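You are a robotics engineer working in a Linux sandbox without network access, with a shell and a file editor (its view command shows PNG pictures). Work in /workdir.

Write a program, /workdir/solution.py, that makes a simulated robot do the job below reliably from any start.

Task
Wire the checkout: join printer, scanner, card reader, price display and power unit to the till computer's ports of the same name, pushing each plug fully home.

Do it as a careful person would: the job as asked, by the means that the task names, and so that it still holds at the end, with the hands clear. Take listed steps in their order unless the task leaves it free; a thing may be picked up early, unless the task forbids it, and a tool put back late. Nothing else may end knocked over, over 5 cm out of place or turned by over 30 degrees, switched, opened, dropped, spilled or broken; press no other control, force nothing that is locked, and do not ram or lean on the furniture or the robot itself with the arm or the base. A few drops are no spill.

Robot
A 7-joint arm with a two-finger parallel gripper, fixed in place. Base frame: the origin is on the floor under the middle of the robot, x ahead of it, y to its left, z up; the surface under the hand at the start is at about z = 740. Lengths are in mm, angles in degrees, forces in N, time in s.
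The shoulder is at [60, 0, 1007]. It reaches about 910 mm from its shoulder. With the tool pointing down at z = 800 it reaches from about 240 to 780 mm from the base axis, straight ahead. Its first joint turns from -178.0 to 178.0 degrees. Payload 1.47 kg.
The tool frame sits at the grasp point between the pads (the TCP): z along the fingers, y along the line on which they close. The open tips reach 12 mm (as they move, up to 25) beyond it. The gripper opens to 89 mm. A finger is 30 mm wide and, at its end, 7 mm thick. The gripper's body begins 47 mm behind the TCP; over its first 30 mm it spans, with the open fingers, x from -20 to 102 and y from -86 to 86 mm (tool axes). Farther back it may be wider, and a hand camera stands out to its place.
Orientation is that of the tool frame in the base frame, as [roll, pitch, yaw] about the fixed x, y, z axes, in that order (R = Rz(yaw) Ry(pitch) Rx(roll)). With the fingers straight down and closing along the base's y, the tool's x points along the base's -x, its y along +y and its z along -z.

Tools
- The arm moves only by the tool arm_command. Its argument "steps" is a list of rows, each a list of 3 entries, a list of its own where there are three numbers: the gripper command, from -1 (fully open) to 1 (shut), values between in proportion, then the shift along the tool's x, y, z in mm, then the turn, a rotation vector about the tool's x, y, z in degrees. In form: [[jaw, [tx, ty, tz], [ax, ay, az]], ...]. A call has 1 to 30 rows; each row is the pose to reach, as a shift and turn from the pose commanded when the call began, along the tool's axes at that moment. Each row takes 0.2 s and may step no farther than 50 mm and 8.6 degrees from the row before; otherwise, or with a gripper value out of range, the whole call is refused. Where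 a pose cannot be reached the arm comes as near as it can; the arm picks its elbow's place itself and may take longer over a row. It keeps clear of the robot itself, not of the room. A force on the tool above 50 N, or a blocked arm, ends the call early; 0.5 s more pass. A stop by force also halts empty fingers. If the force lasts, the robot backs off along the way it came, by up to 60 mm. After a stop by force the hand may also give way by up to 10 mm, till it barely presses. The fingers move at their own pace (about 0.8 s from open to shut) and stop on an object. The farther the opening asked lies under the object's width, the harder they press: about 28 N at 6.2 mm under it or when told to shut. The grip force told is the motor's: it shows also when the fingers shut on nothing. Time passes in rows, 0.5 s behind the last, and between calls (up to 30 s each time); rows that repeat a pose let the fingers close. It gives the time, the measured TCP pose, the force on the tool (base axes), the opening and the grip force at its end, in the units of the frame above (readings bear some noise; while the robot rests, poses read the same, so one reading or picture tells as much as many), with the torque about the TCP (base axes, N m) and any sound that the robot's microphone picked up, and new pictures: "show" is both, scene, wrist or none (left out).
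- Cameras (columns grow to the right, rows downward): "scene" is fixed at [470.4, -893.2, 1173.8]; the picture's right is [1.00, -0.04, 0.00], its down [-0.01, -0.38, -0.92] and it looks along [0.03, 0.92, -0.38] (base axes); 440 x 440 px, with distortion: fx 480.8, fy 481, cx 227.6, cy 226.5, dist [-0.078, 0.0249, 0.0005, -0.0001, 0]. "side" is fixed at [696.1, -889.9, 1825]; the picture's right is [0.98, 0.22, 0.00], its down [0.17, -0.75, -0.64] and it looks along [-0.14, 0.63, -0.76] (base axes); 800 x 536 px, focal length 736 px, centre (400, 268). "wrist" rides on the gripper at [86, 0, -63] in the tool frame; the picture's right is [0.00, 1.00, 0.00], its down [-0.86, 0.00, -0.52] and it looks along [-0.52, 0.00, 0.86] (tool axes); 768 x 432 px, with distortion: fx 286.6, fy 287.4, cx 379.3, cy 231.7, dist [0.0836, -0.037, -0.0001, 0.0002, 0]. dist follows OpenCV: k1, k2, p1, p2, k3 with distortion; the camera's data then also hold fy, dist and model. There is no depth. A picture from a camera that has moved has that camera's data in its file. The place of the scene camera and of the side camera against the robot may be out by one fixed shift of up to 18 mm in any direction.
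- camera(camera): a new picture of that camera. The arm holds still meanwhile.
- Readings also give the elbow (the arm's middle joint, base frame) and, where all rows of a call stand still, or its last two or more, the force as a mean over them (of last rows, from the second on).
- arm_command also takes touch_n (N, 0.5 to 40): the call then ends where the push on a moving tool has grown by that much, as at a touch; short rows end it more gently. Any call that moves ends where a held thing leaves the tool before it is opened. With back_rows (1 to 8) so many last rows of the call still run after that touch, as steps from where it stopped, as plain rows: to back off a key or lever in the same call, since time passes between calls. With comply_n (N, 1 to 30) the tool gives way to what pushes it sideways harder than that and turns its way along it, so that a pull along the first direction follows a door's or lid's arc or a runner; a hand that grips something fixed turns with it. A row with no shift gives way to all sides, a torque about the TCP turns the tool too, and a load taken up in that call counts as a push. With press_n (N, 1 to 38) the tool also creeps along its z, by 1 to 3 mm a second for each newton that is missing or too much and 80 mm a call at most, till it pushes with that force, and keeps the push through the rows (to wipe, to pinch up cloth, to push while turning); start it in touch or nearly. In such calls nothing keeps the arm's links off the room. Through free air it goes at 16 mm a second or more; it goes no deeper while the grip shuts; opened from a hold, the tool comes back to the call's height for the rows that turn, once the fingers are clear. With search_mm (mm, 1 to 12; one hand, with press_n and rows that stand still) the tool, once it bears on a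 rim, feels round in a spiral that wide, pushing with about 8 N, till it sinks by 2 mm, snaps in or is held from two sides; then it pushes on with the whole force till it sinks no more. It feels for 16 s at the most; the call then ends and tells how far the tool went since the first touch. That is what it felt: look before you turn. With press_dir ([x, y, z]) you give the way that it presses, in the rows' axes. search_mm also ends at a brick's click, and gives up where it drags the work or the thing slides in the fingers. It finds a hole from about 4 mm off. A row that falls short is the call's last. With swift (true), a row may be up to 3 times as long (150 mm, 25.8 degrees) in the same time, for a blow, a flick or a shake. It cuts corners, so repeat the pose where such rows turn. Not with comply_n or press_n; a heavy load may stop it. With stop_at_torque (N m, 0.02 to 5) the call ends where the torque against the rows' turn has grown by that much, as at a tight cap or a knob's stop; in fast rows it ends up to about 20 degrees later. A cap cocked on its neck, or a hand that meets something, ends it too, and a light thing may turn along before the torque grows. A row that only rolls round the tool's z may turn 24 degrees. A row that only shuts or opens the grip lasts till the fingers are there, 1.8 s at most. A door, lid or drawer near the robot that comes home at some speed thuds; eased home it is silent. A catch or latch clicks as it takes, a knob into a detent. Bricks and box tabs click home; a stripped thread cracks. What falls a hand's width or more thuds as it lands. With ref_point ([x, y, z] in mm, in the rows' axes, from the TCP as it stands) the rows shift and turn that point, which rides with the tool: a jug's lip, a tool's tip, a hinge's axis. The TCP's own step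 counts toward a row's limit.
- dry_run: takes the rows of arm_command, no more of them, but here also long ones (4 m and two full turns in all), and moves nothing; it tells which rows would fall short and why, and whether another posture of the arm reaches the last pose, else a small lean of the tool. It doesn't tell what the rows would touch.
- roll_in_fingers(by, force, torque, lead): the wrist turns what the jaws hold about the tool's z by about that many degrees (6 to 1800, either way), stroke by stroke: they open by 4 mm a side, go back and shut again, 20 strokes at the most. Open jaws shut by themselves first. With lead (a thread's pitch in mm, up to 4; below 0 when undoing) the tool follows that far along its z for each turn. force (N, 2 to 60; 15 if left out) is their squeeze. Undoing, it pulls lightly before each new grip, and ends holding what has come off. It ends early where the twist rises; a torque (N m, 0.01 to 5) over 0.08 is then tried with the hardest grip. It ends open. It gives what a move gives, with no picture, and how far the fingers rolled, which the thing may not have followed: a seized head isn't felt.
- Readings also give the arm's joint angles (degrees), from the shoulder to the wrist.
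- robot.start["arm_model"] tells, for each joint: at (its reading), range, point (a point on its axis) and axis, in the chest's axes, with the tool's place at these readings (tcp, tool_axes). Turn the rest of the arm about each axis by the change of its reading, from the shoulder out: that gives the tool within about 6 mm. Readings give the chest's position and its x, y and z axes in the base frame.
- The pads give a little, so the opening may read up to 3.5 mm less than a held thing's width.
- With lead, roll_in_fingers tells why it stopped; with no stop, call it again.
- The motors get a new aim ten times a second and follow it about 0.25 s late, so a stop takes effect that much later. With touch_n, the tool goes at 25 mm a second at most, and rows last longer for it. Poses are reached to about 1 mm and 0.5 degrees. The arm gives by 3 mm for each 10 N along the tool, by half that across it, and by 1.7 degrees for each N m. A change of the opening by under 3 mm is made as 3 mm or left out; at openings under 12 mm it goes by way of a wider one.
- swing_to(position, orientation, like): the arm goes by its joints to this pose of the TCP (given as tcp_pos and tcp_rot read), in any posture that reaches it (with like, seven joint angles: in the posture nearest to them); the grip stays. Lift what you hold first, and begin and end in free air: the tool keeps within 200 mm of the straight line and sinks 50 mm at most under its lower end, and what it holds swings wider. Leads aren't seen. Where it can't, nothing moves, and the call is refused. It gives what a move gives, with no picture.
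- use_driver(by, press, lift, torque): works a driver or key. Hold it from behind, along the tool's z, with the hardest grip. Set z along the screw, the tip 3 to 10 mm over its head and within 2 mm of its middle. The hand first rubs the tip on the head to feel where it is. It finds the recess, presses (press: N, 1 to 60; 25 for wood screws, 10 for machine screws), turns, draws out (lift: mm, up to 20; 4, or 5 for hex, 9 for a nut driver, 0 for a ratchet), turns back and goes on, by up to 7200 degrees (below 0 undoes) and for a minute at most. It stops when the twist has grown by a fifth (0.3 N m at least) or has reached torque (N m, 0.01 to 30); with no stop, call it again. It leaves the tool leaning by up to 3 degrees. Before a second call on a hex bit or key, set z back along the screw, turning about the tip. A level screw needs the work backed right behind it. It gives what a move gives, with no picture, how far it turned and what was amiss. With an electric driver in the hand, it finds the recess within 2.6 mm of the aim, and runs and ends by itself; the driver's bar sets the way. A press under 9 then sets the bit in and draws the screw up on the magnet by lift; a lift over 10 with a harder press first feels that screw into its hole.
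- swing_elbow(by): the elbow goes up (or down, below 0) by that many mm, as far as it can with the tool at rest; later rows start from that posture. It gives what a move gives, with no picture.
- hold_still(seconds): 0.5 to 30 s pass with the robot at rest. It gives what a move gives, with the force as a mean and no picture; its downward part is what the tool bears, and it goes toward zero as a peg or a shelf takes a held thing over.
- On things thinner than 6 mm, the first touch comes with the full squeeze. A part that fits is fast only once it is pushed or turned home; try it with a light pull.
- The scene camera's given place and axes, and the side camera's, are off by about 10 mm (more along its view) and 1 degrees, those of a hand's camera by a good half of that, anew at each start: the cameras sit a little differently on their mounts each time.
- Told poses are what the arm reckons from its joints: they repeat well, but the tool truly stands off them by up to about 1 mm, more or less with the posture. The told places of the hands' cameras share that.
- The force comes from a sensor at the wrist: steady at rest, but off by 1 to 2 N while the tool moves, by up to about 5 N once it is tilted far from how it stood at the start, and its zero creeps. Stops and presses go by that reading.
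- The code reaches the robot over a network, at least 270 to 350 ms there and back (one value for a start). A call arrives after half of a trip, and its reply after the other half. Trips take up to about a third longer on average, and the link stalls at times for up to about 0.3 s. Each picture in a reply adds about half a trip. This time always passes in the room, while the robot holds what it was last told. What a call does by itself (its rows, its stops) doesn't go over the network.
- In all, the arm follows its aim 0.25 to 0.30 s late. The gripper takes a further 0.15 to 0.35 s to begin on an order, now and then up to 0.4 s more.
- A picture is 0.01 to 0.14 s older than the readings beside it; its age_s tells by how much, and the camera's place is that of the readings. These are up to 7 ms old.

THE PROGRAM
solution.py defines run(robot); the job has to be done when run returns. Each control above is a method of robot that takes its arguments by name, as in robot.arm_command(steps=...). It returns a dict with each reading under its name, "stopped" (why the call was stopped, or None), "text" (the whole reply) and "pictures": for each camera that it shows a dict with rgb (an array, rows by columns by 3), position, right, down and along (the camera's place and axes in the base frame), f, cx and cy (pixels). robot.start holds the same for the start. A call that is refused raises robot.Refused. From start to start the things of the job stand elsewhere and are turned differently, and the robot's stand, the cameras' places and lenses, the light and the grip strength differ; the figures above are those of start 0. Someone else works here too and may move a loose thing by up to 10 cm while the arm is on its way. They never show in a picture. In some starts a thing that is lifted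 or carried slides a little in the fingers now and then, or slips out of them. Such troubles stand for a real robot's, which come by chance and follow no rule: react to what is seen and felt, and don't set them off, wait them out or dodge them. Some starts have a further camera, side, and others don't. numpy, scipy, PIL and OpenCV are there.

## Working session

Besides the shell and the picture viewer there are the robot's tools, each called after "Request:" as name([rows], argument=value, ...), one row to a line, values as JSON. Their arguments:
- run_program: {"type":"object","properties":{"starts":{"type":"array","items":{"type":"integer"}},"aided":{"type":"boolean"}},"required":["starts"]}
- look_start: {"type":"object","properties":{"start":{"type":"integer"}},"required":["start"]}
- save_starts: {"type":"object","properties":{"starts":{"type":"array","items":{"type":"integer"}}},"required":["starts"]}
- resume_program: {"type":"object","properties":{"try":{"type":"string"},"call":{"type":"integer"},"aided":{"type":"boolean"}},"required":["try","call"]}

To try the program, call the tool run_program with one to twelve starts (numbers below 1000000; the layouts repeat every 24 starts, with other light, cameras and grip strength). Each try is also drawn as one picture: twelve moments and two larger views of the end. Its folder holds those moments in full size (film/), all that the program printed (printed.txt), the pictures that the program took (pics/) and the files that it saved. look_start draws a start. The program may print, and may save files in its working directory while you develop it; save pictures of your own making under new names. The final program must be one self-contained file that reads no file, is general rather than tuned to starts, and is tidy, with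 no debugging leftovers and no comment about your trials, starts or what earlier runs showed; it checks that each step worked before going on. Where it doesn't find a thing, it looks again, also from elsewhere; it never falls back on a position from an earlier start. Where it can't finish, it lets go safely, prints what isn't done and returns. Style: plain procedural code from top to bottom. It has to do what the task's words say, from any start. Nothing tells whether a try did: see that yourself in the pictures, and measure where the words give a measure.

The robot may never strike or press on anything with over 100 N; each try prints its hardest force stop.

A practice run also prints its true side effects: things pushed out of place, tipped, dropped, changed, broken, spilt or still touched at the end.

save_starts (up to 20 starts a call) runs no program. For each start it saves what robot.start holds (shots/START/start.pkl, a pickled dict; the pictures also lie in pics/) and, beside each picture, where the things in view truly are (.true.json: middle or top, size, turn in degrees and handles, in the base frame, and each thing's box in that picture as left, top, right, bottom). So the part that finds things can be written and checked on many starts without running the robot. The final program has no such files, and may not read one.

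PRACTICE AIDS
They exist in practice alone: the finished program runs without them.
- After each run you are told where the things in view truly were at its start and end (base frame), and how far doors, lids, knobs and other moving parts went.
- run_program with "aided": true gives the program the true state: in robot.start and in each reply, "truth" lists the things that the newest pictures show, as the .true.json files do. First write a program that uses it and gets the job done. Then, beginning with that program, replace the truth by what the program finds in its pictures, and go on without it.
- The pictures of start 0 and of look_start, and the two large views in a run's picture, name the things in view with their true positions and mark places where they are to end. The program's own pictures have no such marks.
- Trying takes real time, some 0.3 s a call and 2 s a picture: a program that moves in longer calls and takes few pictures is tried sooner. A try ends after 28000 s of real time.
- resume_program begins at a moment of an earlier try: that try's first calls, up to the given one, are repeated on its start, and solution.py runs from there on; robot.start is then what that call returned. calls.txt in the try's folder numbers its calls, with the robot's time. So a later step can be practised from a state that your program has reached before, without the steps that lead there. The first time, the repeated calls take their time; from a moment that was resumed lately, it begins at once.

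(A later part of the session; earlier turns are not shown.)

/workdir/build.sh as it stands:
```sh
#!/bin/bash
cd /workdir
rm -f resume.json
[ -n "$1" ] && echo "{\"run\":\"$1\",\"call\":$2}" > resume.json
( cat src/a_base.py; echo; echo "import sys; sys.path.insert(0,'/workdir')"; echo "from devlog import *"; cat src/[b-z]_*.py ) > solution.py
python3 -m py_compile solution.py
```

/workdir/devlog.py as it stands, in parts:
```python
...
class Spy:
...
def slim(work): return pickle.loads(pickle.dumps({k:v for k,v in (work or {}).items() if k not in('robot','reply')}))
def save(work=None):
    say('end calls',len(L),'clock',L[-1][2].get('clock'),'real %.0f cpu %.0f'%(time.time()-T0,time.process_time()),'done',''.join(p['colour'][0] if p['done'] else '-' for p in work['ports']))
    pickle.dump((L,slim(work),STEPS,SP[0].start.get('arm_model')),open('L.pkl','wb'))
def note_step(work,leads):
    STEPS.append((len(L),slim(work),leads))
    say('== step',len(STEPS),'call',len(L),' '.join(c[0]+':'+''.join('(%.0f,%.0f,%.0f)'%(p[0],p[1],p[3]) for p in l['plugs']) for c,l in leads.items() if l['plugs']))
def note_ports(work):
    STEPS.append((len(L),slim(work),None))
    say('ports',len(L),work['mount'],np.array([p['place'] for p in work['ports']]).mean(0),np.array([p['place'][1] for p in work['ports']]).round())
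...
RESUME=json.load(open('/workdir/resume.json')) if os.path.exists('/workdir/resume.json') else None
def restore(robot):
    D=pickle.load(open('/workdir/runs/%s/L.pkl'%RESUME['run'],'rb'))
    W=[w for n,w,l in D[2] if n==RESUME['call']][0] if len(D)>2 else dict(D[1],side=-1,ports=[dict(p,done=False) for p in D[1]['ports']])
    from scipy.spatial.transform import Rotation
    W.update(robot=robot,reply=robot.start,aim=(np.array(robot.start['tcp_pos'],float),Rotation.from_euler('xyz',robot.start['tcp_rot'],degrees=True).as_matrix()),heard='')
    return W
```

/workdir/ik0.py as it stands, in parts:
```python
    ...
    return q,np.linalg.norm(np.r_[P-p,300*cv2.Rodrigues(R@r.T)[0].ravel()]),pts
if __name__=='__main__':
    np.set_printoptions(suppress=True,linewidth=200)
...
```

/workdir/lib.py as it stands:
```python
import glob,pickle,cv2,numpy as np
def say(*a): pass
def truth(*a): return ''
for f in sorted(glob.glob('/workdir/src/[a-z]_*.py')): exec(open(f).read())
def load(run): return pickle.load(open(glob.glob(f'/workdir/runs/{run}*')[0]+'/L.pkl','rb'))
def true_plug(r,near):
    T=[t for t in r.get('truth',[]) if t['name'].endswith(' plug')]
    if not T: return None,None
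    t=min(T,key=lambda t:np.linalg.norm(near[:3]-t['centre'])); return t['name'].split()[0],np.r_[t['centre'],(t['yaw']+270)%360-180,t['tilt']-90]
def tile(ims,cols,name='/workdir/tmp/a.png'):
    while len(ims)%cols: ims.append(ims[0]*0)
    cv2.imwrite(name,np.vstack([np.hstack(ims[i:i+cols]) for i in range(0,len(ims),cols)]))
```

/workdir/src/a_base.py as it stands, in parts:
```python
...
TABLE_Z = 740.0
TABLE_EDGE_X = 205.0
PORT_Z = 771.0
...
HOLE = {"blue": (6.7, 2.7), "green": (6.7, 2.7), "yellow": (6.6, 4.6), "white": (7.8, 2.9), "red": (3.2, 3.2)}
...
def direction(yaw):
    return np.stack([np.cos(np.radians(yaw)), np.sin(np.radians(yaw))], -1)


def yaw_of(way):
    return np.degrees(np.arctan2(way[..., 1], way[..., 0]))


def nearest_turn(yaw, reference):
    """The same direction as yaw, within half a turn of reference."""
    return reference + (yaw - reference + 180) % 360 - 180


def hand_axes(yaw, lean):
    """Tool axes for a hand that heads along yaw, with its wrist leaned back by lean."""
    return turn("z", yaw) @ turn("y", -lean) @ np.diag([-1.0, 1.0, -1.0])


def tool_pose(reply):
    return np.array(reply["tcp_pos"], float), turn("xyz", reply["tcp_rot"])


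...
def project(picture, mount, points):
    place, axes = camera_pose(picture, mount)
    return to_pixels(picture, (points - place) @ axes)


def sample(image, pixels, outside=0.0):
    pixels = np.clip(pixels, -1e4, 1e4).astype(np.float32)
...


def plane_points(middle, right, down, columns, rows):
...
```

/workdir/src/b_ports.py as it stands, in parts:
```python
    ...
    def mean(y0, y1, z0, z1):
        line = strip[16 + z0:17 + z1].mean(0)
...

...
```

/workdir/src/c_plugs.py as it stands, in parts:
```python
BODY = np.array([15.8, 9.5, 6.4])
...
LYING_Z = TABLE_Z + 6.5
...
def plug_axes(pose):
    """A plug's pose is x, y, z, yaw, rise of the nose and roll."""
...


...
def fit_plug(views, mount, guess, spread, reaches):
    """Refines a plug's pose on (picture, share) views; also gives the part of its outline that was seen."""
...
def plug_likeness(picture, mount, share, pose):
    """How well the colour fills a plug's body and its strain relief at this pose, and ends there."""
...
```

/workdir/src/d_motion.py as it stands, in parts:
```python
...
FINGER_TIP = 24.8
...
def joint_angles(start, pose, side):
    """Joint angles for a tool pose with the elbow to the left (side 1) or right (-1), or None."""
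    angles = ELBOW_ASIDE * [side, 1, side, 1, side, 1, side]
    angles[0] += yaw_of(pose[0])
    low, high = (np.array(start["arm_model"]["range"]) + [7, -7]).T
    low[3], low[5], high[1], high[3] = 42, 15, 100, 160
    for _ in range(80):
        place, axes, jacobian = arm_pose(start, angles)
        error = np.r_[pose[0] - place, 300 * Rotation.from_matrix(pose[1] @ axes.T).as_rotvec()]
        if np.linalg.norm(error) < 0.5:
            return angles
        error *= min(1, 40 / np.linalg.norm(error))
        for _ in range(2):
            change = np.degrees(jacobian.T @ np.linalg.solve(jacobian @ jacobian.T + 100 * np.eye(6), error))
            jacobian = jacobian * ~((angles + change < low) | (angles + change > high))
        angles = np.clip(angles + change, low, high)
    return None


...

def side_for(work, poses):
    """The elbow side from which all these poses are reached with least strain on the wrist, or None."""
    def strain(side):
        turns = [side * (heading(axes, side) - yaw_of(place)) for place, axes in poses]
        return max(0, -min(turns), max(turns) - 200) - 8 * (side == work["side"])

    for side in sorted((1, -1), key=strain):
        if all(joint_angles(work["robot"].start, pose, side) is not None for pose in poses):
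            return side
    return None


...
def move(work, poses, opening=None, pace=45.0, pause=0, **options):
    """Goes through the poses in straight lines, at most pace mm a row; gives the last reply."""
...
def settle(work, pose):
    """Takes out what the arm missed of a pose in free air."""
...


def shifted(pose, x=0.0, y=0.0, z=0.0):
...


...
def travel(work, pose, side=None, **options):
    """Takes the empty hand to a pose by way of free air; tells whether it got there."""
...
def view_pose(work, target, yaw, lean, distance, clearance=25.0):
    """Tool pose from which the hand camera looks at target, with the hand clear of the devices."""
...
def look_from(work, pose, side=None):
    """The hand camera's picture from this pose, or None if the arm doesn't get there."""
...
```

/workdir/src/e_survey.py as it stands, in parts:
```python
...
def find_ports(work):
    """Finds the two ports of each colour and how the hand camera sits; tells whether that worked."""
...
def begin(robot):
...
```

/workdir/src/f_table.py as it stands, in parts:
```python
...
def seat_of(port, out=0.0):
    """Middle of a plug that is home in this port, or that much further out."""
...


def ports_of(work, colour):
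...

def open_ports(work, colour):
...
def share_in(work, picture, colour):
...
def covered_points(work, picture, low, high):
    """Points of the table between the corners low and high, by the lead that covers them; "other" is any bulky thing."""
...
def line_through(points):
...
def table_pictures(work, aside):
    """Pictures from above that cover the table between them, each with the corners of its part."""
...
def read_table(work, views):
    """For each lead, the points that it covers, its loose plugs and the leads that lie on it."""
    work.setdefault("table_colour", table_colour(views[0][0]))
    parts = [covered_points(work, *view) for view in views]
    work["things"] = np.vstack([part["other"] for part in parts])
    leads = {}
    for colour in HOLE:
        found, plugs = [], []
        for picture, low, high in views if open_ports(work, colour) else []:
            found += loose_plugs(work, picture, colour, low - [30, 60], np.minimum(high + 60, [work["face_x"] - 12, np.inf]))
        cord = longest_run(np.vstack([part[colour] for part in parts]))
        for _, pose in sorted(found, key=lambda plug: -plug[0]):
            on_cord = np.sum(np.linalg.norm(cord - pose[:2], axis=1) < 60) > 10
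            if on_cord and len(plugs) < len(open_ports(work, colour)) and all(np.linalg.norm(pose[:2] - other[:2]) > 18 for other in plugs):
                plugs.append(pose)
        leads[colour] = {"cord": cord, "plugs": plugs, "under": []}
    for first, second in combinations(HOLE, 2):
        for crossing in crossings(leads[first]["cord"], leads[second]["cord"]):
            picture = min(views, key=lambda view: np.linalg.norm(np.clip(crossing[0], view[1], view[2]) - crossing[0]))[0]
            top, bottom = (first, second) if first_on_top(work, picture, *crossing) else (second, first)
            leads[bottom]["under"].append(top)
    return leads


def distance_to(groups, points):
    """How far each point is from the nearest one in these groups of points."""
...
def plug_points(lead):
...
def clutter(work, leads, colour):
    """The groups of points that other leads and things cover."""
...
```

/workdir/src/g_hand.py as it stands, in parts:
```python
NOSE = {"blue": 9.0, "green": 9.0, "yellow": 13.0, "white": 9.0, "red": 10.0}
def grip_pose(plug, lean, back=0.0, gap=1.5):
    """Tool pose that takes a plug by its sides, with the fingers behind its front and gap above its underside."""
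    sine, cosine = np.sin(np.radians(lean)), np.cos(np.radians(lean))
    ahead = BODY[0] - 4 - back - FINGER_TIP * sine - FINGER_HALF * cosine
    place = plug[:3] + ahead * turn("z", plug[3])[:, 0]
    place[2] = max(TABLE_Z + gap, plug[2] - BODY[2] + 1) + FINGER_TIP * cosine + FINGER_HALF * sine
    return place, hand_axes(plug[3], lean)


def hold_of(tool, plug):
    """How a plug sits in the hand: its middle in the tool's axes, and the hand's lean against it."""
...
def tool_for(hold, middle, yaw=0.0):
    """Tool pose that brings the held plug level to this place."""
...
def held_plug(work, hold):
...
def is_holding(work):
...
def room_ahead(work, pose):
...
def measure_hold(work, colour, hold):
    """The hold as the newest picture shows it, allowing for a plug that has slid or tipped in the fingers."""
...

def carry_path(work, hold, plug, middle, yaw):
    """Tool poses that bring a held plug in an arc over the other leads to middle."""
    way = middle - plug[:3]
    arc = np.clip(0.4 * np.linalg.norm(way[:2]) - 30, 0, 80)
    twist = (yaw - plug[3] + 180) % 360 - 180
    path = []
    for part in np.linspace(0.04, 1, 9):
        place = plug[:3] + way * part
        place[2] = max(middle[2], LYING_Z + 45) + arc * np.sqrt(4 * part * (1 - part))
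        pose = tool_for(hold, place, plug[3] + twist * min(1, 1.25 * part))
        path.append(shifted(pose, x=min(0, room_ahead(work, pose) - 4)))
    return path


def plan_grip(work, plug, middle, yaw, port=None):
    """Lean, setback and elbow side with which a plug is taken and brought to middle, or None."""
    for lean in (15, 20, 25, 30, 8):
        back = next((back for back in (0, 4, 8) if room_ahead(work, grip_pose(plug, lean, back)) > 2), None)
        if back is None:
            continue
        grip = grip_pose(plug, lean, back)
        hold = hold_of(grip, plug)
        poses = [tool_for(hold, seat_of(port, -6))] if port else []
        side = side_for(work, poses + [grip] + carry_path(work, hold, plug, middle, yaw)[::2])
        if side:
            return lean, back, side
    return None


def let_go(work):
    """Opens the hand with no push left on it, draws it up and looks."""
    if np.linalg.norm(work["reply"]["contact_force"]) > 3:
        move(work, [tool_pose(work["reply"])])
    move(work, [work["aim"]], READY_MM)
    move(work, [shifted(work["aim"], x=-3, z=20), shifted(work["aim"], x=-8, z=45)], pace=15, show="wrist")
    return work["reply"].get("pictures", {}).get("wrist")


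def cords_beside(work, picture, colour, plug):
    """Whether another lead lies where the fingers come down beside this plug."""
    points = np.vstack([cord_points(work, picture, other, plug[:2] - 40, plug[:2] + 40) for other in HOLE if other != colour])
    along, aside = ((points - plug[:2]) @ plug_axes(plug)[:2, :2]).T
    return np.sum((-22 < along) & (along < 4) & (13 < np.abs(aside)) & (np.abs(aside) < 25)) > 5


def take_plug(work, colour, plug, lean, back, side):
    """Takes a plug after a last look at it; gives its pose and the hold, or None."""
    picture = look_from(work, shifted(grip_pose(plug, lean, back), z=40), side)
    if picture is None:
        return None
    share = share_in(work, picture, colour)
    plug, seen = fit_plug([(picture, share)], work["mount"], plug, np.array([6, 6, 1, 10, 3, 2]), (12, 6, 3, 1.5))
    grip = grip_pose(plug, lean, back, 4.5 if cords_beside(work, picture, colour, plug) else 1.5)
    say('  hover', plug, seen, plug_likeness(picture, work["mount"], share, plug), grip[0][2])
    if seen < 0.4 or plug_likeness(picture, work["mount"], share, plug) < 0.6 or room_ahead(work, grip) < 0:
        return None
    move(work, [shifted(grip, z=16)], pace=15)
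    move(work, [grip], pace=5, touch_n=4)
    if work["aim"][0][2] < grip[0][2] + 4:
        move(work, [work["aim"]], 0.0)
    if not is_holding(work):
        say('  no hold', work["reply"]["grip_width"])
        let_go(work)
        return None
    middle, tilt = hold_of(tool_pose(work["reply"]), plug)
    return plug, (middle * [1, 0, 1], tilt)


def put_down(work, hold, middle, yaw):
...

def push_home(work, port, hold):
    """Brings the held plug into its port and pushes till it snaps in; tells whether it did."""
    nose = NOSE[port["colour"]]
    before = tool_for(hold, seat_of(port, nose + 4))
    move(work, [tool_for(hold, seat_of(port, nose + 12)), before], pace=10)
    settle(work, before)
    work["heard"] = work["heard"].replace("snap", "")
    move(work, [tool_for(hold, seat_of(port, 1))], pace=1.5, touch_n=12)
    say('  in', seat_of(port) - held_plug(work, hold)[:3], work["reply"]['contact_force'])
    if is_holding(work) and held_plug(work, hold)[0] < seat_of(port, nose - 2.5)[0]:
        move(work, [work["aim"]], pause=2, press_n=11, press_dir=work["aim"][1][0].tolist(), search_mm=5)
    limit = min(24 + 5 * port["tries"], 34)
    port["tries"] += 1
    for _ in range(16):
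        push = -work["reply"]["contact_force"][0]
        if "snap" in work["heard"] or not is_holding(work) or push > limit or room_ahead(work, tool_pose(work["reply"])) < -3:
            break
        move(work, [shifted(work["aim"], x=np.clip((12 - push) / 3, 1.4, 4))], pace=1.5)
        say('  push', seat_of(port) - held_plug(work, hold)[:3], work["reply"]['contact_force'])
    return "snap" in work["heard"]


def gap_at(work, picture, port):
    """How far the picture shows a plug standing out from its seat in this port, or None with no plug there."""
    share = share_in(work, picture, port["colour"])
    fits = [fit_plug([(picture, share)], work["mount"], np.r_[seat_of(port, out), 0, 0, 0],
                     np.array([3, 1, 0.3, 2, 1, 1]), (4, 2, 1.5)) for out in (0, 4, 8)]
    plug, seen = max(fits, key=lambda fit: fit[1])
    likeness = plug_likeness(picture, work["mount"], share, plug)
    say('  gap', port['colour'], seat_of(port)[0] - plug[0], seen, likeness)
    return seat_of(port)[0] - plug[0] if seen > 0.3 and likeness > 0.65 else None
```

```bash
cd /workdir && python3 - <<'E'
def sub(f,a,b):
    s=open(f).read(); assert s.count(a)==1,(f,a,s.count(a)); open(f,'w').write(s.replace(a,b))
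sub('src/d_motion.py','100, 160','100, 167')
f='src/f_table.py'
sub(f,'''    work["things"] = np.vstack([part["other"] for part in parts])
''','')
sub(f,'''    for first, second in combinations(HOLE, 2):''','''    things = np.vstack([part["other"] for part in parts])
    work["things"] = things[distance_to([lead["cord"] for lead in leads.values()], things) > 22]
    for first, second in combinations(HOLE, 2):''')
f='src/g_hand.py'
s=open(f).read()
i=s.index('def carry_path'); j=s.index('def let_go')
s=s[:i]+'''def carry_path(work, hold, plug, middle, yaw):
    """Tool poses that bring a held plug in an arc over the other leads to middle, turning it to yaw."""
    way = middle - plug[:3]
    arc = np.clip(0.4 * np.linalg.norm(way[:2]) - 30, 0, 80)
    path = []
    for part in np.linspace(0.04, 1, 9):
        place = plug[:3] + way * part
        place[2] = max(middle[2], LYING_Z + 45) + arc * np.sqrt(4 * part * (1 - part))
        pose = tool_for(hold, place, plug[3] + (yaw - plug[3]) * min(1, 1.25 * part))
        path.append(shifted(pose, x=min(0, room_ahead(work, pose) - 4)))
    return path


def plan_grip(work, plug, middle, yaw, port=None):
    """Lean, setback and elbow side with which a plug is taken and brought to middle, or None."""
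    for lean in (15, 20, 25, 30, 8) + (() if port else (0, -12)):
        back = next((back for back in (0, 4, 8) if room_ahead(work, grip_pose(plug, lean, back)) > 2), None)
        if back is None:
            continue
        grip = grip_pose(plug, lean, back)
        hold = hold_of(grip, plug)
        poses = [tool_for(hold, seat_of(port, -6))] if port else []
        poses += [grip, shifted(grip, z=40)] + carry_path(work, hold, plug, middle, yaw)[::2]
        side = side_for(work, poses, (plug[3], yaw))
        if side:
            return lean, back, side
    return None


'''+s[j:]
i=s.index('def cords_beside'); j=s.index('    move(work, [shifted(grip, z=16)]')
s=s[:i]+'''def cords_beside(work, picture, colour, plug):
    """Whether another lead lies where the fingers come down beside this plug."""
    covered = covered_points(work, picture, plug[:2] - 40, plug[:2] + 40)
    points = np.vstack([covered[other] for other in HOLE if other != colour])
    along, aside = ((points - plug[:2]) @ plug_axes(plug)[:2, :2]).T
    return np.sum((-22 < along) & (along < 4) & (13 < np.abs(aside)) & (np.abs(aside) < 25)) > 5


def take_plug(work, colour, plug, lean, back, side):
    """Takes a plug after a last look at it; gives its pose and the hold, or None."""
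    picture = look_from(work, shifted(grip_pose(plug, lean, back), z=40), side)
    if picture is None:
        return None
    gap = 1.5
    if plug[2] < PORT_Z - 10:
        share = share_in(work, picture, colour)
        plug, seen = fit_plug([(picture, share)], work["mount"], plug, np.array([6, 6, 1, 10, 3, 2]), (12, 6, 3, 1.5))
        say('  hover', plug, seen, plug_likeness(picture, work["mount"], share, plug))
        if seen < 0.4 or plug_likeness(picture, work["mount"], share, plug) < 0.6:
            return None
        gap += 3 * cords_beside(work, picture, colour, plug)
    grip = grip_pose(plug, lean, back, gap)
    if room_ahead(work, grip) < 0:
        return None
'''+s[j:]
s=s.replace('FINGER_HALF * sine\n','FINGER_HALF * abs(sine)\n')
i=s.index('def push_home')
s=s[:i]+'''def push_home(work, port, hold):
    """Brings the held plug into its port and pushes till it snaps in; tells whether it did."""
    nose = NOSE[port["colour"]]
    before, seated = (shifted(tool_for(hold, seat_of(port, out)), z=0.4) for out in (nose + 4, 1))
    move(work, [shifted(before, x=-8), before], pace=10)
    settle(work, before)
    unloaded = np.array(work["reply"]["contact_force"])
    work["heard"] = work["heard"].replace("snap", "")
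    move(work, [seated], pace=1.5, touch_n=12)
    say('  in', seat_of(port) - held_plug(work, hold)[:3], work["reply"]['contact_force'])
    if is_holding(work) and held_plug(work, hold)[0] < seat_of(port, nose - 2.5)[0]:
        move(work, [work["aim"]], pause=2, press_n=11, press_dir=work["aim"][1][0].tolist(), search_mm=5)
    limit = min(26 + 4 * port["tries"], 34)
    port["tries"] += 1
    for _ in range(18):
        force = work["reply"]["contact_force"] - unloaded
        if "snap" in work["heard"] or not is_holding(work) or -force[0] > limit or room_ahead(work, tool_pose(work["reply"])) < -3:
            break
        give = 0.2 * (force[1:] - np.clip(force[1:], -1, 1))
        ahead = np.clip((12 + force[0]) / 3, 1.4, 4) if np.linalg.norm(give) < 0.7 else 0.5
        move(work, [shifted(work["aim"], ahead, *give)], pace=1.5)
        say('  push', seat_of(port) - held_plug(work, hold)[:3], work["reply"]['contact_force'])
    return "snap" in work["heard"]


def gap_at(work, picture, port):
    """How far the picture shows a plug standing out from its seat in this port, or None with no plug there."""
    share = share_in(work, picture, port["colour"])
    outs = np.arange(-2.0, 16.0)
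    rear = np.array([[[x - out - BODY[0], y, -BODY[2]] for out in outs for y in (-7.5, -6.5, 6.5, 7.5)] for x in (1, -4)])
    inside, outside = sample(share, project(picture, work["mount"], seat_of(port) + rear)).reshape(2, -1, 4).mean(2)
    guess = np.r_[seat_of(port, outs[np.argmax(cv2.blur(inside - outside, (1, 3)))]), 0, 0, 0]
    plug, seen = fit_plug([(picture, share)], work["mount"], guess, np.array([3, 1, 0.3, 1, 0.5, 1]), (3, 2, 1.5))
    likeness = plug_likeness(picture, work["mount"], share, plug)
    say('  gap', port['colour'], seat_of(port)[0] - plug[0], seen, likeness, seat_of(port)[0] - guess[0], (inside - outside).max())
    return seat_of(port)[0] - plug[0] if (inside - outside).max() > 0.4 and likeness > 0.6 else None
'''
open(f,'w').write(s)
f='src/d_motion.py'
sub(f,'def side_for(work, poses):','def side_for(work, poses, yaws=()):')
sub(f,'''        if all(joint_angles(work["robot"].start, pose, side) is not None for pose in poses):''','''        if (all(-65 < side * yaw < 245 for yaw in yaws)
                and all(joint_angles(work["robot"].start, pose, side) is not None for pose in poses)):''')
E
cat > src/h_cords.py <<'E'


LEAD_REACH = 212.0
LIFT = 150.0
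TRAIL = np.sqrt(LEAD_REACH ** 2 - LIFT ** 2)
LEAD_SHAPE = np.array([(x, side * y) for side in (-1, 1) for x, y in (
    (0, 12), (14, 36), (40, 46), (70, 46), (100, 46), (130, 46), (160, 46), (190, 46), (212, 46), (235, 46))])


def cord_grip(work, leads, colour, wanted):
    """Place and direction of the cord where it is most wanted and the fingers have room."""
    cord = leads[colour]["cord"]
    bulky = [points for lead in leads.values() for points in plug_points(lead)]
    merit = wanted + 1.5 * np.minimum(distance_to(clutter(work, leads, colour), cord), 32)
    merit += 4 * np.minimum(distance_to(bulky, cord), 42) + 2 * np.minimum(distance_to(work["missed"], cord), 20)
    merit += 3 * np.minimum(np.linalg.norm(cord, axis=1), 320) + 3 * np.minimum(work["face_x"] - cord[:, 0], 110)
    place, way = line_through(cord[np.linalg.norm(cord - cord[np.argmax(merit)], axis=1) < 14])
    return np.r_[place, TABLE_Z + FINGER_TIP + 0.3], yaw_of(way)


def cord_poses(work, path):
    """Tool poses and elbow side for a path of (x, y, z, yaw) along which a pinched cord is drawn, or None."""
    for side in (work["side"], -work["side"]):
        yaws = path[:, 3] + (90 * side - (path[:, 3].min() + path[:, 3].max()) / 2 + 90) // 180 * 180
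        poses = [(row[:3], hand_axes(yaw, 0)) for row, yaw in zip(path, yaws)]
        if (all(room_ahead(work, pose) > 10 for pose in poses) and all(-30 < side * yaw < 210 for yaw in yaws)
                and all(joint_angles(work["robot"].start, pose, side) is not None for pose in poses[::-3] + poses[:1])):
            return poses, side
    return None


def drag_cord(work, colour, poses, side):
    """Pinches a cord at the first pose, draws it through the others and lays it down; tells whether it had it."""
    grip = poses[0]
    picture = look_from(work, shifted(grip, z=45), side)
    near = covered_points(work, picture, grip[0][:2] - 12, grip[0][:2] + 13)[colour] if picture else []
    if len(near) < 8:
        say('  cord gone')
        return False
    grip = shifted(grip, *(near.mean(0) - grip[0][:2]))
    move(work, [shifted(grip, z=14)], 20.0, pace=15)
    move(work, [grip], pace=5, touch_n=4)
    held = work["aim"][0][2] < grip[0][2] + 2.5 and 1.5 < move(work, [work["aim"]], 0.0)["grip_width"] < 6
    say('  cord', held, work["reply"]["grip_width"])
    if not held:
        work["missed"].append(grip[0][:2])
    elif move(work, [shifted(grip, z=10)] + poses[1:], pace=18)["stopped"] and work["reply"]["grip_width"] > 1.5:
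        move(work, [shifted(work["aim"], z=grip[0][2] + 15 - work["aim"][0][2])], pace=10, touch_n=4)
    move(work, [work["aim"]], 20.0)
    move(work, [shifted(work["aim"], z=45)])
    return held


def trailing(hand, plugs):
    """Where a lead's plugs are drawn when its raised bend goes along each of these paths."""
    tracks = [np.broadcast_to(plugs, hand[:, 0].shape)]
    for place in hand.transpose(1, 0, 2)[1:]:
        apart = tracks[-1] - place
        tracks.append(place + apart * np.minimum(1, TRAIL / np.linalg.norm(apart, axis=1, keepdims=True)))
    return np.stack(tracks, 1)


def lead_points(bends, yaws, shape):
    """Points of a shape that is given along and across a lead, for leads with these bends and headings."""
    return bends[..., None, :] + shape[:, :1] * direction(yaws)[..., None, :] + shape[:, 1:] * direction(yaws + 90)[..., None, :]


def nearness(groups, points, reach):
    """For each row of points: 1 where it touches one of the groups, down to 0 at reach from them."""
    return np.clip(1 - distance_to(groups, points).reshape(len(points), -1).min(1) / reach, 0, 1) ** 2


def move_lead(work, leads, colour, target):
    """Raises a loose lead by its bend, draws it clear of the others and of the target lead's way, and lays it down."""
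    cord, plugs = leads[colour]["cord"], leads[colour]["plugs"]
    ends = np.array([plug[:2] for plug in plugs]) if len(plugs) == 2 else cord[[np.argmax(cord[:, 0])]]
    bend, cord_yaw = cord_grip(work, leads, colour, distance_to([ends], cord))
    yaw = yaw_of(ends.mean(0) - bend[:2])
    start = bend[:2] + (LEAD_REACH - TRAIL) * direction(yaw)
    right, left = work["ports"][0]["place"][1] - 70, work["ports"][-1]["place"][1] + 190
    goals = np.array([(x, y) for x in np.arange(270, 560, 25.0) for y in np.arange(right, left, 25.0)])
    vias = np.vstack([(start + goals) / 2, goals + [70, 0], goals + [140, 0]])
    hand = np.concatenate([np.linspace(start, vias, 7), np.linspace(vias, np.tile(goals, (3, 1)), 6)[1:]]).transpose(1, 0, 2)
    tracks = trailing(hand, start + TRAIL * direction(yaw))
    yaws = np.unwrap(yaw_of(tracks - hand), period=360)
    bends = tracks[:, -1] - LEAD_REACH * direction(yaws[:, -1])
    lying = lead_points(bends, yaws[:, -1], LEAD_SHAPE)
    noses = lead_points(tracks, yaws, np.array([(0, -46), (0, 46), (22, -46), (22, 46)]))
    others = clutter(work, leads, colour)
    loose = [leads[other]["cord"] for other in HOLE if other != colour and open_ports(work, other)]
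    bulky = [work["things"]] + [points for other in HOLE if other != colour for points in plug_points(leads[other])]
    cost = 8 * nearness(loose + bulky, lying, 50) + 3 * nearness(others, noses[:, -1], 45)
    cost += 3 * nearness(bulky, noses[:, 2:], 35) + 0.5 * nearness(others, noses[:, 2:], 25)
    for other in HOLE:
        if other != colour and open_ports(work, other):
            cost += (8 if other == target else 1.2) * nearness([final_loop(work, other)], lying, 60)
    if target != colour:
        cost += 4 * nearness([dragged_points(work, leads, target)], lying, 70)
    home = np.mean([seat_of(port, 100)[:2] for port in ports_of(work, colour)], 0)
    cost += 0.002 * np.linalg.norm(np.diff(hand, axis=1), axis=2).sum(1) + 0.001 * np.linalg.norm(tracks[:, -1] - home, axis=1)
    cost += 0.005 * np.abs(yaws[:, -1]) + 0.01 * np.maximum(np.abs(np.diff(yaws)).max(1) - 15, 0)
    radii = np.linalg.norm(noses[:, -1, :2], axis=2)
    for excess in (400 - radii.min(1), radii.max(1) - 740, TABLE_EDGE_X + 20 - lying[..., 0].min(1), right - lying[..., 1].min(1),
                   lying[..., 1].max(1) - left, TRAIL - 20 - np.linalg.norm(tracks - hand, axis=2).min(1),
                   noses[:, 3:, :, 0].max((1, 2)) - max(work["face_x"] - 60, noses[0, 0, :, 0].max())):
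        cost += 0.05 * np.maximum(excess, 0)
    cost += 100 * (np.linalg.norm(bends, axis=1) < 300)
    arc = np.radians([0, 8, 20, 32, 45]) * np.degrees(np.arcsin(LIFT / LEAD_REACH)) / 45
    arc = LEAD_REACH * np.c_[1 - np.cos(arc), np.sin(arc)]
    for best in np.argsort(cost)[:40]:
        turned = cord_yaw + yaws[best] - yaws[best, 0]
        path = [(*bend[:2] + ahead * direction(yaw), bend[2] + up, cord_yaw) for ahead, up in arc[:-1]]
        path += [(*place, bend[2] + LIFT, angle) for place, angle in zip(hand[best], turned)]
        path += [(*bends[best] + ahead * direction(yaws[best, -1]), bend[2] + up + 3, turned[-1]) for ahead, up in arc[-2::-1]]
        plan = cord_poses(work, np.array(path))
        if plan:
            say('park', colour, target, bend[:2], bends[best], yaws[best, -1], plan[1], cost[best], cost.min())
            note_plan(lying[best], noses[best])
            return drag_cord(work, colour, *plan)
    say('park', colour, 'no way')
    return False


def tug_end(work, leads, colour, plug):
    """Draws a plug that can't be taken where it lies to a clearer place, by the cord behind it."""
    cord = leads[colour]["cord"]
    if len(cord) < 20:
        return
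    plugged = [port["place"][:2] for port in ports_of(work, colour) if port["done"]]
    if plug is None:
        bulk = np.array([len(near) for near in cKDTree(cord).query_ball_point(cord, 12)], float)
        plug = cord[np.argmax(bulk * (distance_to(plugged + [seen[:2] for seen in leads[colour]["plugs"]], cord) > 35))]
    grip, yaw = cord_grip(work, leads, colour, -np.abs(np.linalg.norm(cord - plug[:2], axis=1) - 75))
    shifts = np.vstack([length * direction(np.arange(0, 360, 20)) for length in (55, 85)])
    places, trail = grip[:2] + shifts, direction(yaw_of(grip[:2] - plug[:2]))
    others = clutter(work, leads, colour) + [seen[:2] for seen in leads[colour]["plugs"] if seen is not plug]
    cost = 0.2 * shifts[:, 0] - 0.3 * shifts @ trail - np.minimum(distance_to(others, plug[:2] + shifts), 45)
    cost += 5 * np.maximum(0, 350 - places[:, 0]) + 5 * np.maximum(0, work["ports"][0]["place"][1] - 40 - places[:, 1])
    for port in plugged:
        cost += 5 * np.maximum(0, np.linalg.norm(places - port, axis=1) - 270)
    for shift in shifts[np.argsort(cost)[:12]]:
        plan = cord_poses(work, np.array([(*grip + [*part * shift, up], yaw) for part, up in ((0, 0), (0.2, 60), (0.7, 55), (1, 3))]))
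        if plan:
            say('tug', colour, plug[:2], grip, shift)
            drag_cord(work, colour, *plan)
            return
E
cat > src/i_job.py <<'E'


HOME_GAP = 3.2
CORD_MM = 395.0


def final_loop(work, colour):
    """Points along the loop in which this lead will lie between its ports."""
    right, left = (port["place"][1] for port in ports_of(work, colour))
    depth = np.sqrt(max(228 ** 2 - (left - right) ** 2 / 4, 100 ** 2))
    angles = np.radians(np.arange(0, 181, 3))
    return np.c_[work["face_x"] - depth * np.sin(angles), (right + left) / 2 + (left - right) / 2 * np.cos(angles)]


def next_end(work, leads, colour):
    """The plug to take next, with its yaw counted the way that leaves no curl, its port, and the other loose plug."""
    ports, plugs = open_ports(work, colour), [plug.copy() for plug in leads[colour]["plugs"]]
    if len(plugs) != len(ports):
        return None, None, None
    if len(ports) == 1:
        plugs[0][3] = nearest_turn(plugs[0][3], -80 if ports[0] is ports_of(work, colour)[0] else 80)
        return plugs[0], ports[0], None
    yaw = yaw_of((plugs[0][:2] + plugs[1][:2]) / 2 - leads[colour]["cord"].mean(0))
    plugs.sort(key=lambda plug: plug[:2] @ direction(yaw + 90))
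    costs = []
    for first, side in ((0, -1), (1, 1)):
        plugs[first][3] = nearest_turn(plugs[first][3], yaw + 40 * side)
        apart = seat_of(ports[first]) - plugs[1 - first][:3]
        costs.append(np.linalg.norm(apart) + 20 * max(0, 55 - side * apart[1]))
    first = int(np.argmin(costs))
    return plugs[first], ports[first], plugs[1 - first]


def dragged_points(work, leads, colour):
    """Points over which this lead's second plug slides while the first is brought to its port."""
    _, port, second = next_end(work, leads, colour)
    if second is None:
        return np.zeros((0, 2))
    way = seat_of(port)[:2] - second[:2]
    return second[:2] + np.outer(np.arange(0, np.linalg.norm(way) - CORD_MM + 30, 10), direction(yaw_of(way)))


def in_the_way(work, leads, colour):
    """The loose leads that have to be moved before this one is plugged in."""
    loose = [other for other in HOLE if len(open_ports(work, other)) == 2 and len(leads[other]["cord"]) > 40 and work["drags"][other] < 6]
    found = set(leads[colour]["under"])
    for other in set(loose) - {colour}:
        cord = leads[other]["cord"]
        if (np.sum(distance_to([final_loop(work, colour)], cord) < 18) > 8
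                or np.sum(distance_to([dragged_points(work, leads, colour)], cord) < 28) > 8):
            found.add(other)
    for _ in range(3):
        found &= set(loose)
        found |= {top for other in found for top in leads[other]["under"]}
    return [other for other in loose if other in found]


def next_lead(work, leads):
    """The lead to go on with, and the lead that has to be moved first, if any."""
    options = []
    for colour in HOLE:
        missing = len(open_ports(work, colour))
        if missing:
            blockers = in_the_way(work, leads, colour)
            cost = len(blockers) + 4 * missing + 0.8 * (missing - len(leads[colour]["plugs"])) + 0.6 * work["misses"][colour]
            cost += 0.01 * len(dragged_points(work, leads, colour)) - 0.7 * (colour == work["target"])
            options.append((cost, colour, blockers))
    _, work["target"], blockers = min(options)
    return work["target"], min(blockers, default=None, key=lambda other: (
        len(set(leads[other]["under"]) & set(blockers)), work["drags"][other], leads[other]["cord"][:, 0].min()))


def free_spot(work, leads, colour, near):
    """A place close to near where a plug can be put down clear of the other leads."""
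    spots = near[:2] + np.array([(x, y) for x in np.arange(-120, 81, 10.0) for y in np.arange(-70, 71, 10.0)])
    merit = np.minimum(distance_to(clutter(work, leads, colour), spots), 35) - 0.15 * np.linalg.norm(spots - near[:2], axis=1)
    merit -= np.maximum(spots[:, 0] - work["face_x"] + 70, 0) + np.maximum(440 - np.linalg.norm(spots, axis=1), 0)
    for port in ports_of(work, colour):
        merit -= port["done"] * np.maximum(np.linalg.norm(spots - port["place"][:2], axis=1) - 340, 0)
    return np.r_[spots[np.argmax(merit)], LYING_Z]


def plug_in(work, leads, plug, port):
    """One attempt at bringing this plug home in this port, by way of a put-down where the wrist can't do it in one go."""
    colour, above = port["colour"], seat_of(port, 30) + [0, 0, 32]
    spot = free_spot(work, leads, colour, plug[:3] + (above - plug[:3]) * min(1, 50 / np.linalg.norm(above - plug[:3])))
    for middle, yaw, direct in ((above, 0.0, True), (spot, yaw_of(spot), False), (spot, plug[3] / 2, False)):
        plan = plan_grip(work, plug, middle, yaw, port if direct else None)
        if plan:
            break
    say('plan', colour, plug[:4], port['place'][1], direct, plan)
    taken = take_plug(work, colour, plug, *plan) if plan else None
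    if taken is None:
        return
    plug, hold = taken
    if port["gap"] is not None:
        move(work, [shifted(work["aim"], x=-20)], pace=3)
        plug, port["gap"] = held_plug(work, hold), None
        work["heard"] = work["heard"].replace("pop", "")
    reply = move(work, carry_path(work, hold, plug, middle, yaw), pace=22, show="wrist")
    if not is_holding(work):
        let_go(work)
        return
    if reply["stopped"]:
        plug = held_plug(work, hold)
        middle, yaw = free_spot(work, leads, colour, plug), plug[3]
    elif direct:
        now = measure_hold(work, colour, hold)
        say('  hold', hold[0], hold[1], now[0], now[1], held_plug(work, now)[[0, 1, 2, 4]], truth(work, colour, held_plug(work, now)))
        if 5 < now[1] < 40 and room_ahead(work, tool_for(now, seat_of(port))) > -1:
            port["done"] = push_home(work, port, now)
            if port["done"] or not is_holding(work):
                picture = let_go(work)
                gap = gap_at(work, picture, port) if picture else None
                work["doubt"] |= gap is None or gap > HOME_GAP or not port["done"]
                port["gap"] = None if port["done"] else gap
                return
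            move(work, [shifted(work["aim"], x=-30), tool_for(now, middle)], pace=6)
        middle = free_spot(work, leads, colour, seat_of(port, 60))
    put_down(work, hold, middle, yaw)


def check_ports(work):
    """Looks closely at every port that holds a plug, and reopens those whose plug is not home."""
    work["heard"], work["doubt"] = "", False
    ports = [port for port in work["ports"][::work["side"]] if port["done"] or port["gap"] is not None]
    while ports:
        group = [port for port in ports if abs(port["place"][1] - ports[0]["place"][1]) < 105]
        ports = ports[len(group):]
        for port in group:
            port["gap"] = None
        for yaw, distance in ((0, 165), (20, 150), (-20, 150)):
            picture = look_from(work, view_pose(work, np.mean([seat_of(port) for port in group], 0), yaw, 12, distance))
            for port in group[:] if picture else []:
                gap = gap_at(work, picture, port)
                port["gap"] = port["gap"] if gap is None else gap
                if port["done"] and gap is not None and gap < HOME_GAP:
                    port["gap"] = None
                    group = [other for other in group if other is not port]
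            if not group:
                break
        for port in group:
            say('  reopened', port['colour'], port['place'][1], port['gap'])
            port["done"] = False


def next_step(work):
    """Looks at the table and does the one thing that is due: clears the way, or works on one end of a lead."""
    views = table_pictures(work, (0, 90, -90)[work["stalls"] % 3])
    if not views:
        work["stalls"] += 1
        return
    leads = read_table(work, views)
    note_step(work, leads, views)
    for port in work["ports"]:
        if port["gap"] is not None:
            plug_in(work, leads, np.r_[seat_of(port, port["gap"]), 0, 0, 0], port)
            work["doubt"] |= port["gap"] is not None
            return
    colour, blocker = next_lead(work, leads)
    if blocker:
        work["drags"][blocker] += 1
        move_lead(work, leads, blocker, colour)
        return
    plug, port, _ = next_end(work, leads, colour)
    work["misses"][colour] += 1
    work["stalls"] = work["stalls"] + 1 if port is None else 0
    if work["misses"][colour] % 3 == 0:
        tug_end(work, leads, colour, plug)
    elif port:
        plug_in(work, leads, plug, port)
        work["misses"][colour] *= not port["done"]


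def wire_up(work):
    work.update(drags=dict.fromkeys(HOLE, 0), misses=dict.fromkeys(HOLE, 0), stalls=0, missed=[], target=None, doubt=False)
    for _ in range(30):
        next_step(work)
        if "pop" in work["heard"] or work["doubt"] or all(port["done"] for port in work["ports"]):
            check_ports(work)
        if all(port["done"] for port in work["ports"]):
            return


def run(robot):
    robot = Spy(robot)
    work = restore(robot) if RESUME else begin(robot)
    try:
        if RESUME or find_ports(work):
            note_ports(work)
            wire_up(work)
        travel(work, (np.array([450, 0, 1000.0]), hand_axes(work["side"] * 10, 0)))
    finally:
        save(work)
E
rm src/h_job.py
python3 - <<'E'
def sub(f,a,b):
    s=open(f).read(); assert s.count(a)==1,(f,a,s.count(a)); open(f,'w').write(s.replace(a,b))
sub('/workdir/src/h_cords.py','if seen is not plug]','if np.linalg.norm(seen[:2] - plug[:2]) > 1]')
f='/workdir/devlog.py'
sub(f,'''def note_step(work,leads):
    STEPS.append((len(L),slim(work),leads))''','''def note_plan(*a): STEPS[-1][1]['plan']=a
def note_step(work,leads,views):
    STEPS.append((len(L),slim(work),leads)); STEPS[-1][1]['views']=views''')
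sub(f,'''for c,l in leads.items() if l['plugs']))''','''for c,l in leads.items() if l['plugs']),' '.join(t[0]+'/'+c[0] for c,l in leads.items() for t in l['under']))''')
sub(f,"L[-1][2].get('clock')","max(r.get('clock',0) for _,_,r in L)")
sub(f,"    W.update(robot=robot","    W.pop('views',0); W.pop('plan',0)\n    W.update(robot=robot")
sub('/workdir/lib.py',"def truth(*a): return ''","def truth(*a): return ''\ndef note_plan(*a): pass")
E
cat > maps.py <<'E'
from lib import *
import sys
def draw(w,leads,sc,label):
    y1,y0=w['ports'][-1]['place'][1]+190,w['ports'][0]['place'][1]-120
    ys=np.arange(y1,y0,-1/sc); xs=np.arange(735,205,-1/sc)
    pts=plane_points(np.array([0,0,745.]),[0,1,0],[1,0,0],ys,xs); im=np.zeros(pts.shape,np.uint8)
    for p,lo,hi in w['views']:
        part=sample(p['rgb'],project(p,w['mount'],pts)); m=(pts[...,0]>=lo[0])&(pts[...,0]<hi[0]+(50 if hi[0]>600 else 0))&(pts[...,1]>=lo[1])&(pts[...,1]<hi[1])
        im[m]=np.clip(part[m]*(150/np.median(part[m][:,0])),0,255)
    im=im[...,::-1].copy(); px=lambda q:(int((y1-q[1])*sc),int((735-q[0])*sc))
    for c,l in leads.items():
        for p in l['plugs']: cv2.line(im,px(p),px(p[:2]+30*direction(p[3])),(255,0,255),1)
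    if 'plan' in w:
        for q in w['plan'][0]: cv2.circle(im,px(q),1,(0,0,0),-1)
        for k in (0,1): cv2.polylines(im,[np.array([px(q) for q in w['plan'][1][:,k]])],False,(255,255,0),1)
    cv2.putText(im,label,(4,im.shape[0]-6),0,0.5,(255,255,0),2); return im
if __name__=='__main__':
    sc=float(sys.argv[1]); cols=int(sys.argv[2]); ims=[]
    for a in sys.argv[3:]:
        run,_,sel=a.partition(':'); S=load(run)[2]
        ks=[int(k) for k in sel.split(',')] if sel else range(2,len(S)+1)
        ims+=[draw(S[k-1][1],S[k-1][2],sc,run.split('start')[-1]+':%d'%k) for k in ks if k<=len(S)]
    h=min(i.shape[1] for i in ims); tile([i[:,:h] for i in ims],cols)
E
sed -i 's#glob.glob(f./workdir/runs/{run}\*.)\[0\]#sorted(glob.glob(f"/workdir/runs/{run}*"),key=len)[0]#' lib.py
cat > t_plan.py <<'E'
import lib,maps,sys,types,time
from lib import *
ims=[]
for run,step in [a.split(':') for a in sys.argv[1:]]:
    L,W,S,M=load(run); n,w,_=S[int(step)-1]
    if 'views' not in w:
        pics=[r['pictures']['wrist'] for _,_,r in L[n-5:n] if 'wrist' in r.get('pictures',{}) and r['pictures']['wrist']['position'][2]>1000][-2:]
        pics.sort(key=lambda p:p['position'][1]); mid=np.mean([p['position'][1] for p in pics])
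        r,l=w['ports'][0]['place'][1]-150,w['ports'][-1]['place'][1]+200
        w['views']=[(pics[0],np.array([300,r]),np.array([700,mid])),(pics[1],np.array([300,mid]),np.array([700,l]))]
    w.pop('plan',0); w.setdefault('target',None)
    w['robot']=types.SimpleNamespace(start={'arm_model':M,'chest position':L[0][2]['chest position']})
    leads=read_table(w,w['views'])
    lib.say=print; lib.note_plan=lambda *a: w.update(plan=a); lib.drag_cord=lambda *a: True
    print(run,{c:in_the_way(w,leads,c) for c in HOLE if open_ports(w,c)})
    c,b=next_lead(w,leads); t=time.time()
    if b: move_lead(w,leads,b,c)
    ims.append(maps.draw(w,leads,0.5,run.split('start')[-1]+' '+c+' '+str(b)))
h=min(i.shape[1] for i in ims); tile([i[:,:h] for i in ims],2)
E
./build.sh; python3 t_plan.py 014_start{0,5,6,8,13,20}:2
```

```text
014_start0 {'blue': ['green', 'yellow', 'red'], 'green': ['blue', 'green', 'yellow', 'red'], 'yellow': ['green', 'red'], 'white': ['green'], 'red': ['green', 'yellow', 'white', 'red']}
park green white [332.84848485 -76.12298683] [ 240.90675069 -220.74000053] 29.558644562974443 -1 1.3459886608531744 1.3459886608531744
014_start5 {'blue': ['blue', 'yellow'], 'green': ['blue', 'yellow', 'red'], 'yellow': ['blue', 'green', 'red'], 'white': ['green', 'red'], 'red': ['green', 'white']}
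park blue blue [358.72727273 367.97878788] [243.37908887 567.84027978] -33.89154570501571 1 1.0385612309287977 1.0385612309287977
014_start6 {'blue': ['yellow'], 'green': ['yellow'], 'yellow': ['green', 'red'], 'white': ['green', 'red'], 'red': ['green', 'white']}
park yellow blue [468.1 118.7] [234.92885621 250.47113473] -14.988162317116002 1 1.0436777644934845 1.0436777644934845
014_start8 {'blue': ['yellow'], 'green': ['yellow'], 'yellow': ['green', 'red'], 'white': ['green', 'red'], 'red': ['white']}
park yellow blue [488. 140.] [ 267.2338926  -325.04964686] 31.950022944808655 -1 2.6833137675102443 2.6833137675102443
014_start13 {'blue': ['green', 'yellow', 'red'], 'green': ['green', 'yellow', 'red'], 'yellow': ['green', 'yellow', 'red'], 'white': ['green', 'yellow', 'red'], 'red': ['green', 'yellow', 'white', 'red']}
park green blue [374.45714286 -20.32857143] [ 242.01790919 -249.29826314] 31.571973410689605 -1 1.2887698972653554 1.2887698972653554
014_start20 {'blue': ['yellow'], 'green': ['blue', 'yellow', 'red'], 'yellow': ['green', 'yellow', 'red'], 'white': ['green', 'yellow', 'red'], 'red': ['green', 'yellow', 'white']}
park yellow blue [361.64285714  27.48571429] [ 250.84930604 -335.61945109] 44.76759921011072 -1 1.6916498361045296 1.6916498361045296
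```

View /workdir/tmp/a.png

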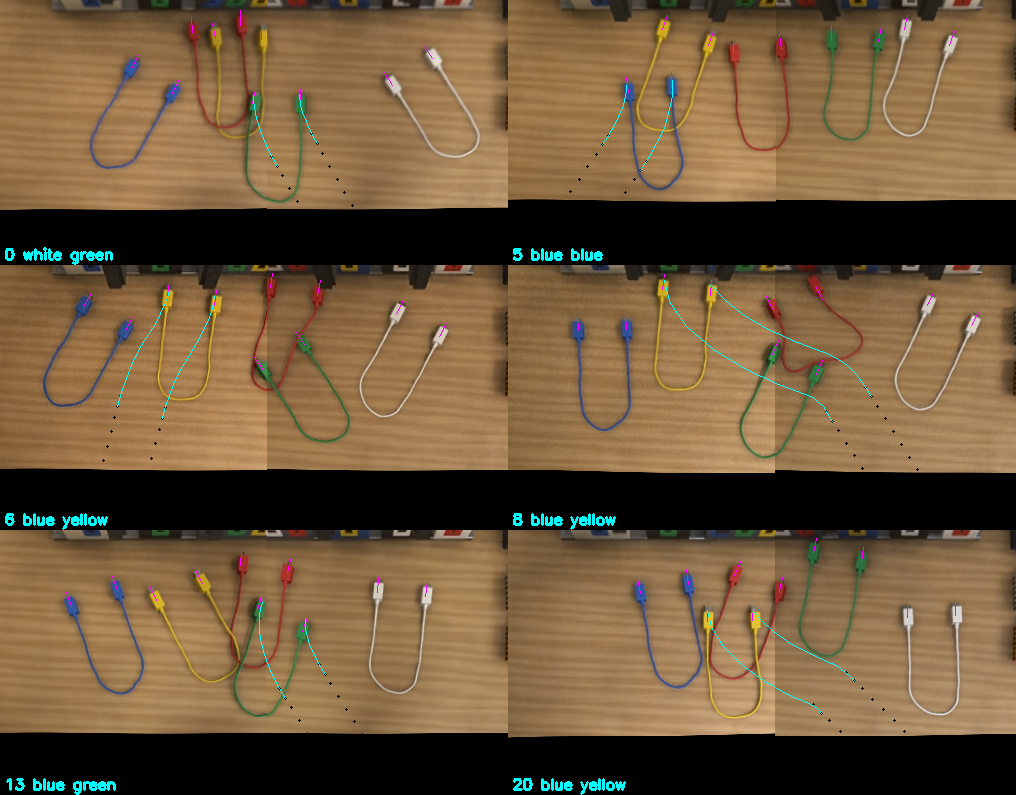

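```bash
cd /workdir && python3 - <<'E'
def sub(f,a,b):
    s=open(f).read(); assert s.count(a)==1,(f,a,s.count(a)); open(f,'w').write(s.replace(a,b))
f='src/h_cords.py'
sub(f,'np.linspace(start, vias, 7), np.linspace(vias, np.tile(goals, (3, 1)), 6)[1:]','np.linspace(start, vias, 13), np.linspace(vias, np.tile(goals, (3, 1)), 7)[1:]')
sub(f,'''    cost += 3 * nearness(bulky, noses[:, 2:], 35) + 0.5 * nearness(others, noses[:, 2:], 25)
''','''    slid = np.linalg.norm(np.diff(tracks, axis=1), axis=2)[..., None]
    cost += (slid * (0.02 * (distance_to(bulky, noses[:, 1:]) < 24) + 0.004 * (distance_to(others, noses[:, 1:]) < 14))).sum((1, 2))
''')
sub(f,'nearness([final_loop(work, other)], lying, 60)','nearness([final_loop(work, other)], lying, 42)')
sub(f,'axis=1) < 300)','axis=1) < 290)')
sub(f,'.max(1) - 15, 0)','.max(1) - 10, 0)')
sub(f,'noses[:, 3:, :, 0]','noses[:, 5:, :, 0]')
sub(f,'zip(hand[best], turned)]','zip(hand[best, ::2], turned[::2])]')
sub(f,'np.arange(270, 560, 25.0) for y in np.arange(right, left, 25.0)','np.arange(270, 560, 20.0) for y in np.arange(right, left, 20.0)')
sub('src/d_motion.py','100, 167','100, 170')
E
./build.sh; python3 t_plan.py 014_start{0,5,6,8,13,20}:2 | grep park | cut -c1-110
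```

```text
park green white [332.84848485 -76.12298683] [ 231.41323723 -190.91393233] 19.591097932589175 -1 1.13964312463
park blue blue [358.72727273 367.97878788] [235.45124485 538.02368451] -28.696436909074254 -1 0.89602293325356
park yellow blue [468.1 118.7] [228.72383532 179.99161069] -9.81721162976293 1 0.8640777323458451 0.8640777323
park yellow blue [488. 140.] [247.9038759  151.21500071] -3.0941864166383555 1 1.7485420845139203 1.7485420845
park green blue [374.45714286 -20.32857143] [ 236.50410108 -243.446981  ] 30.65584352358436 -1 1.1264727598264
park yellow blue [361.64285714  27.48571429] [ 290.81177197 -240.11086532] 50.93735422159865 1 2.4852089070604
```

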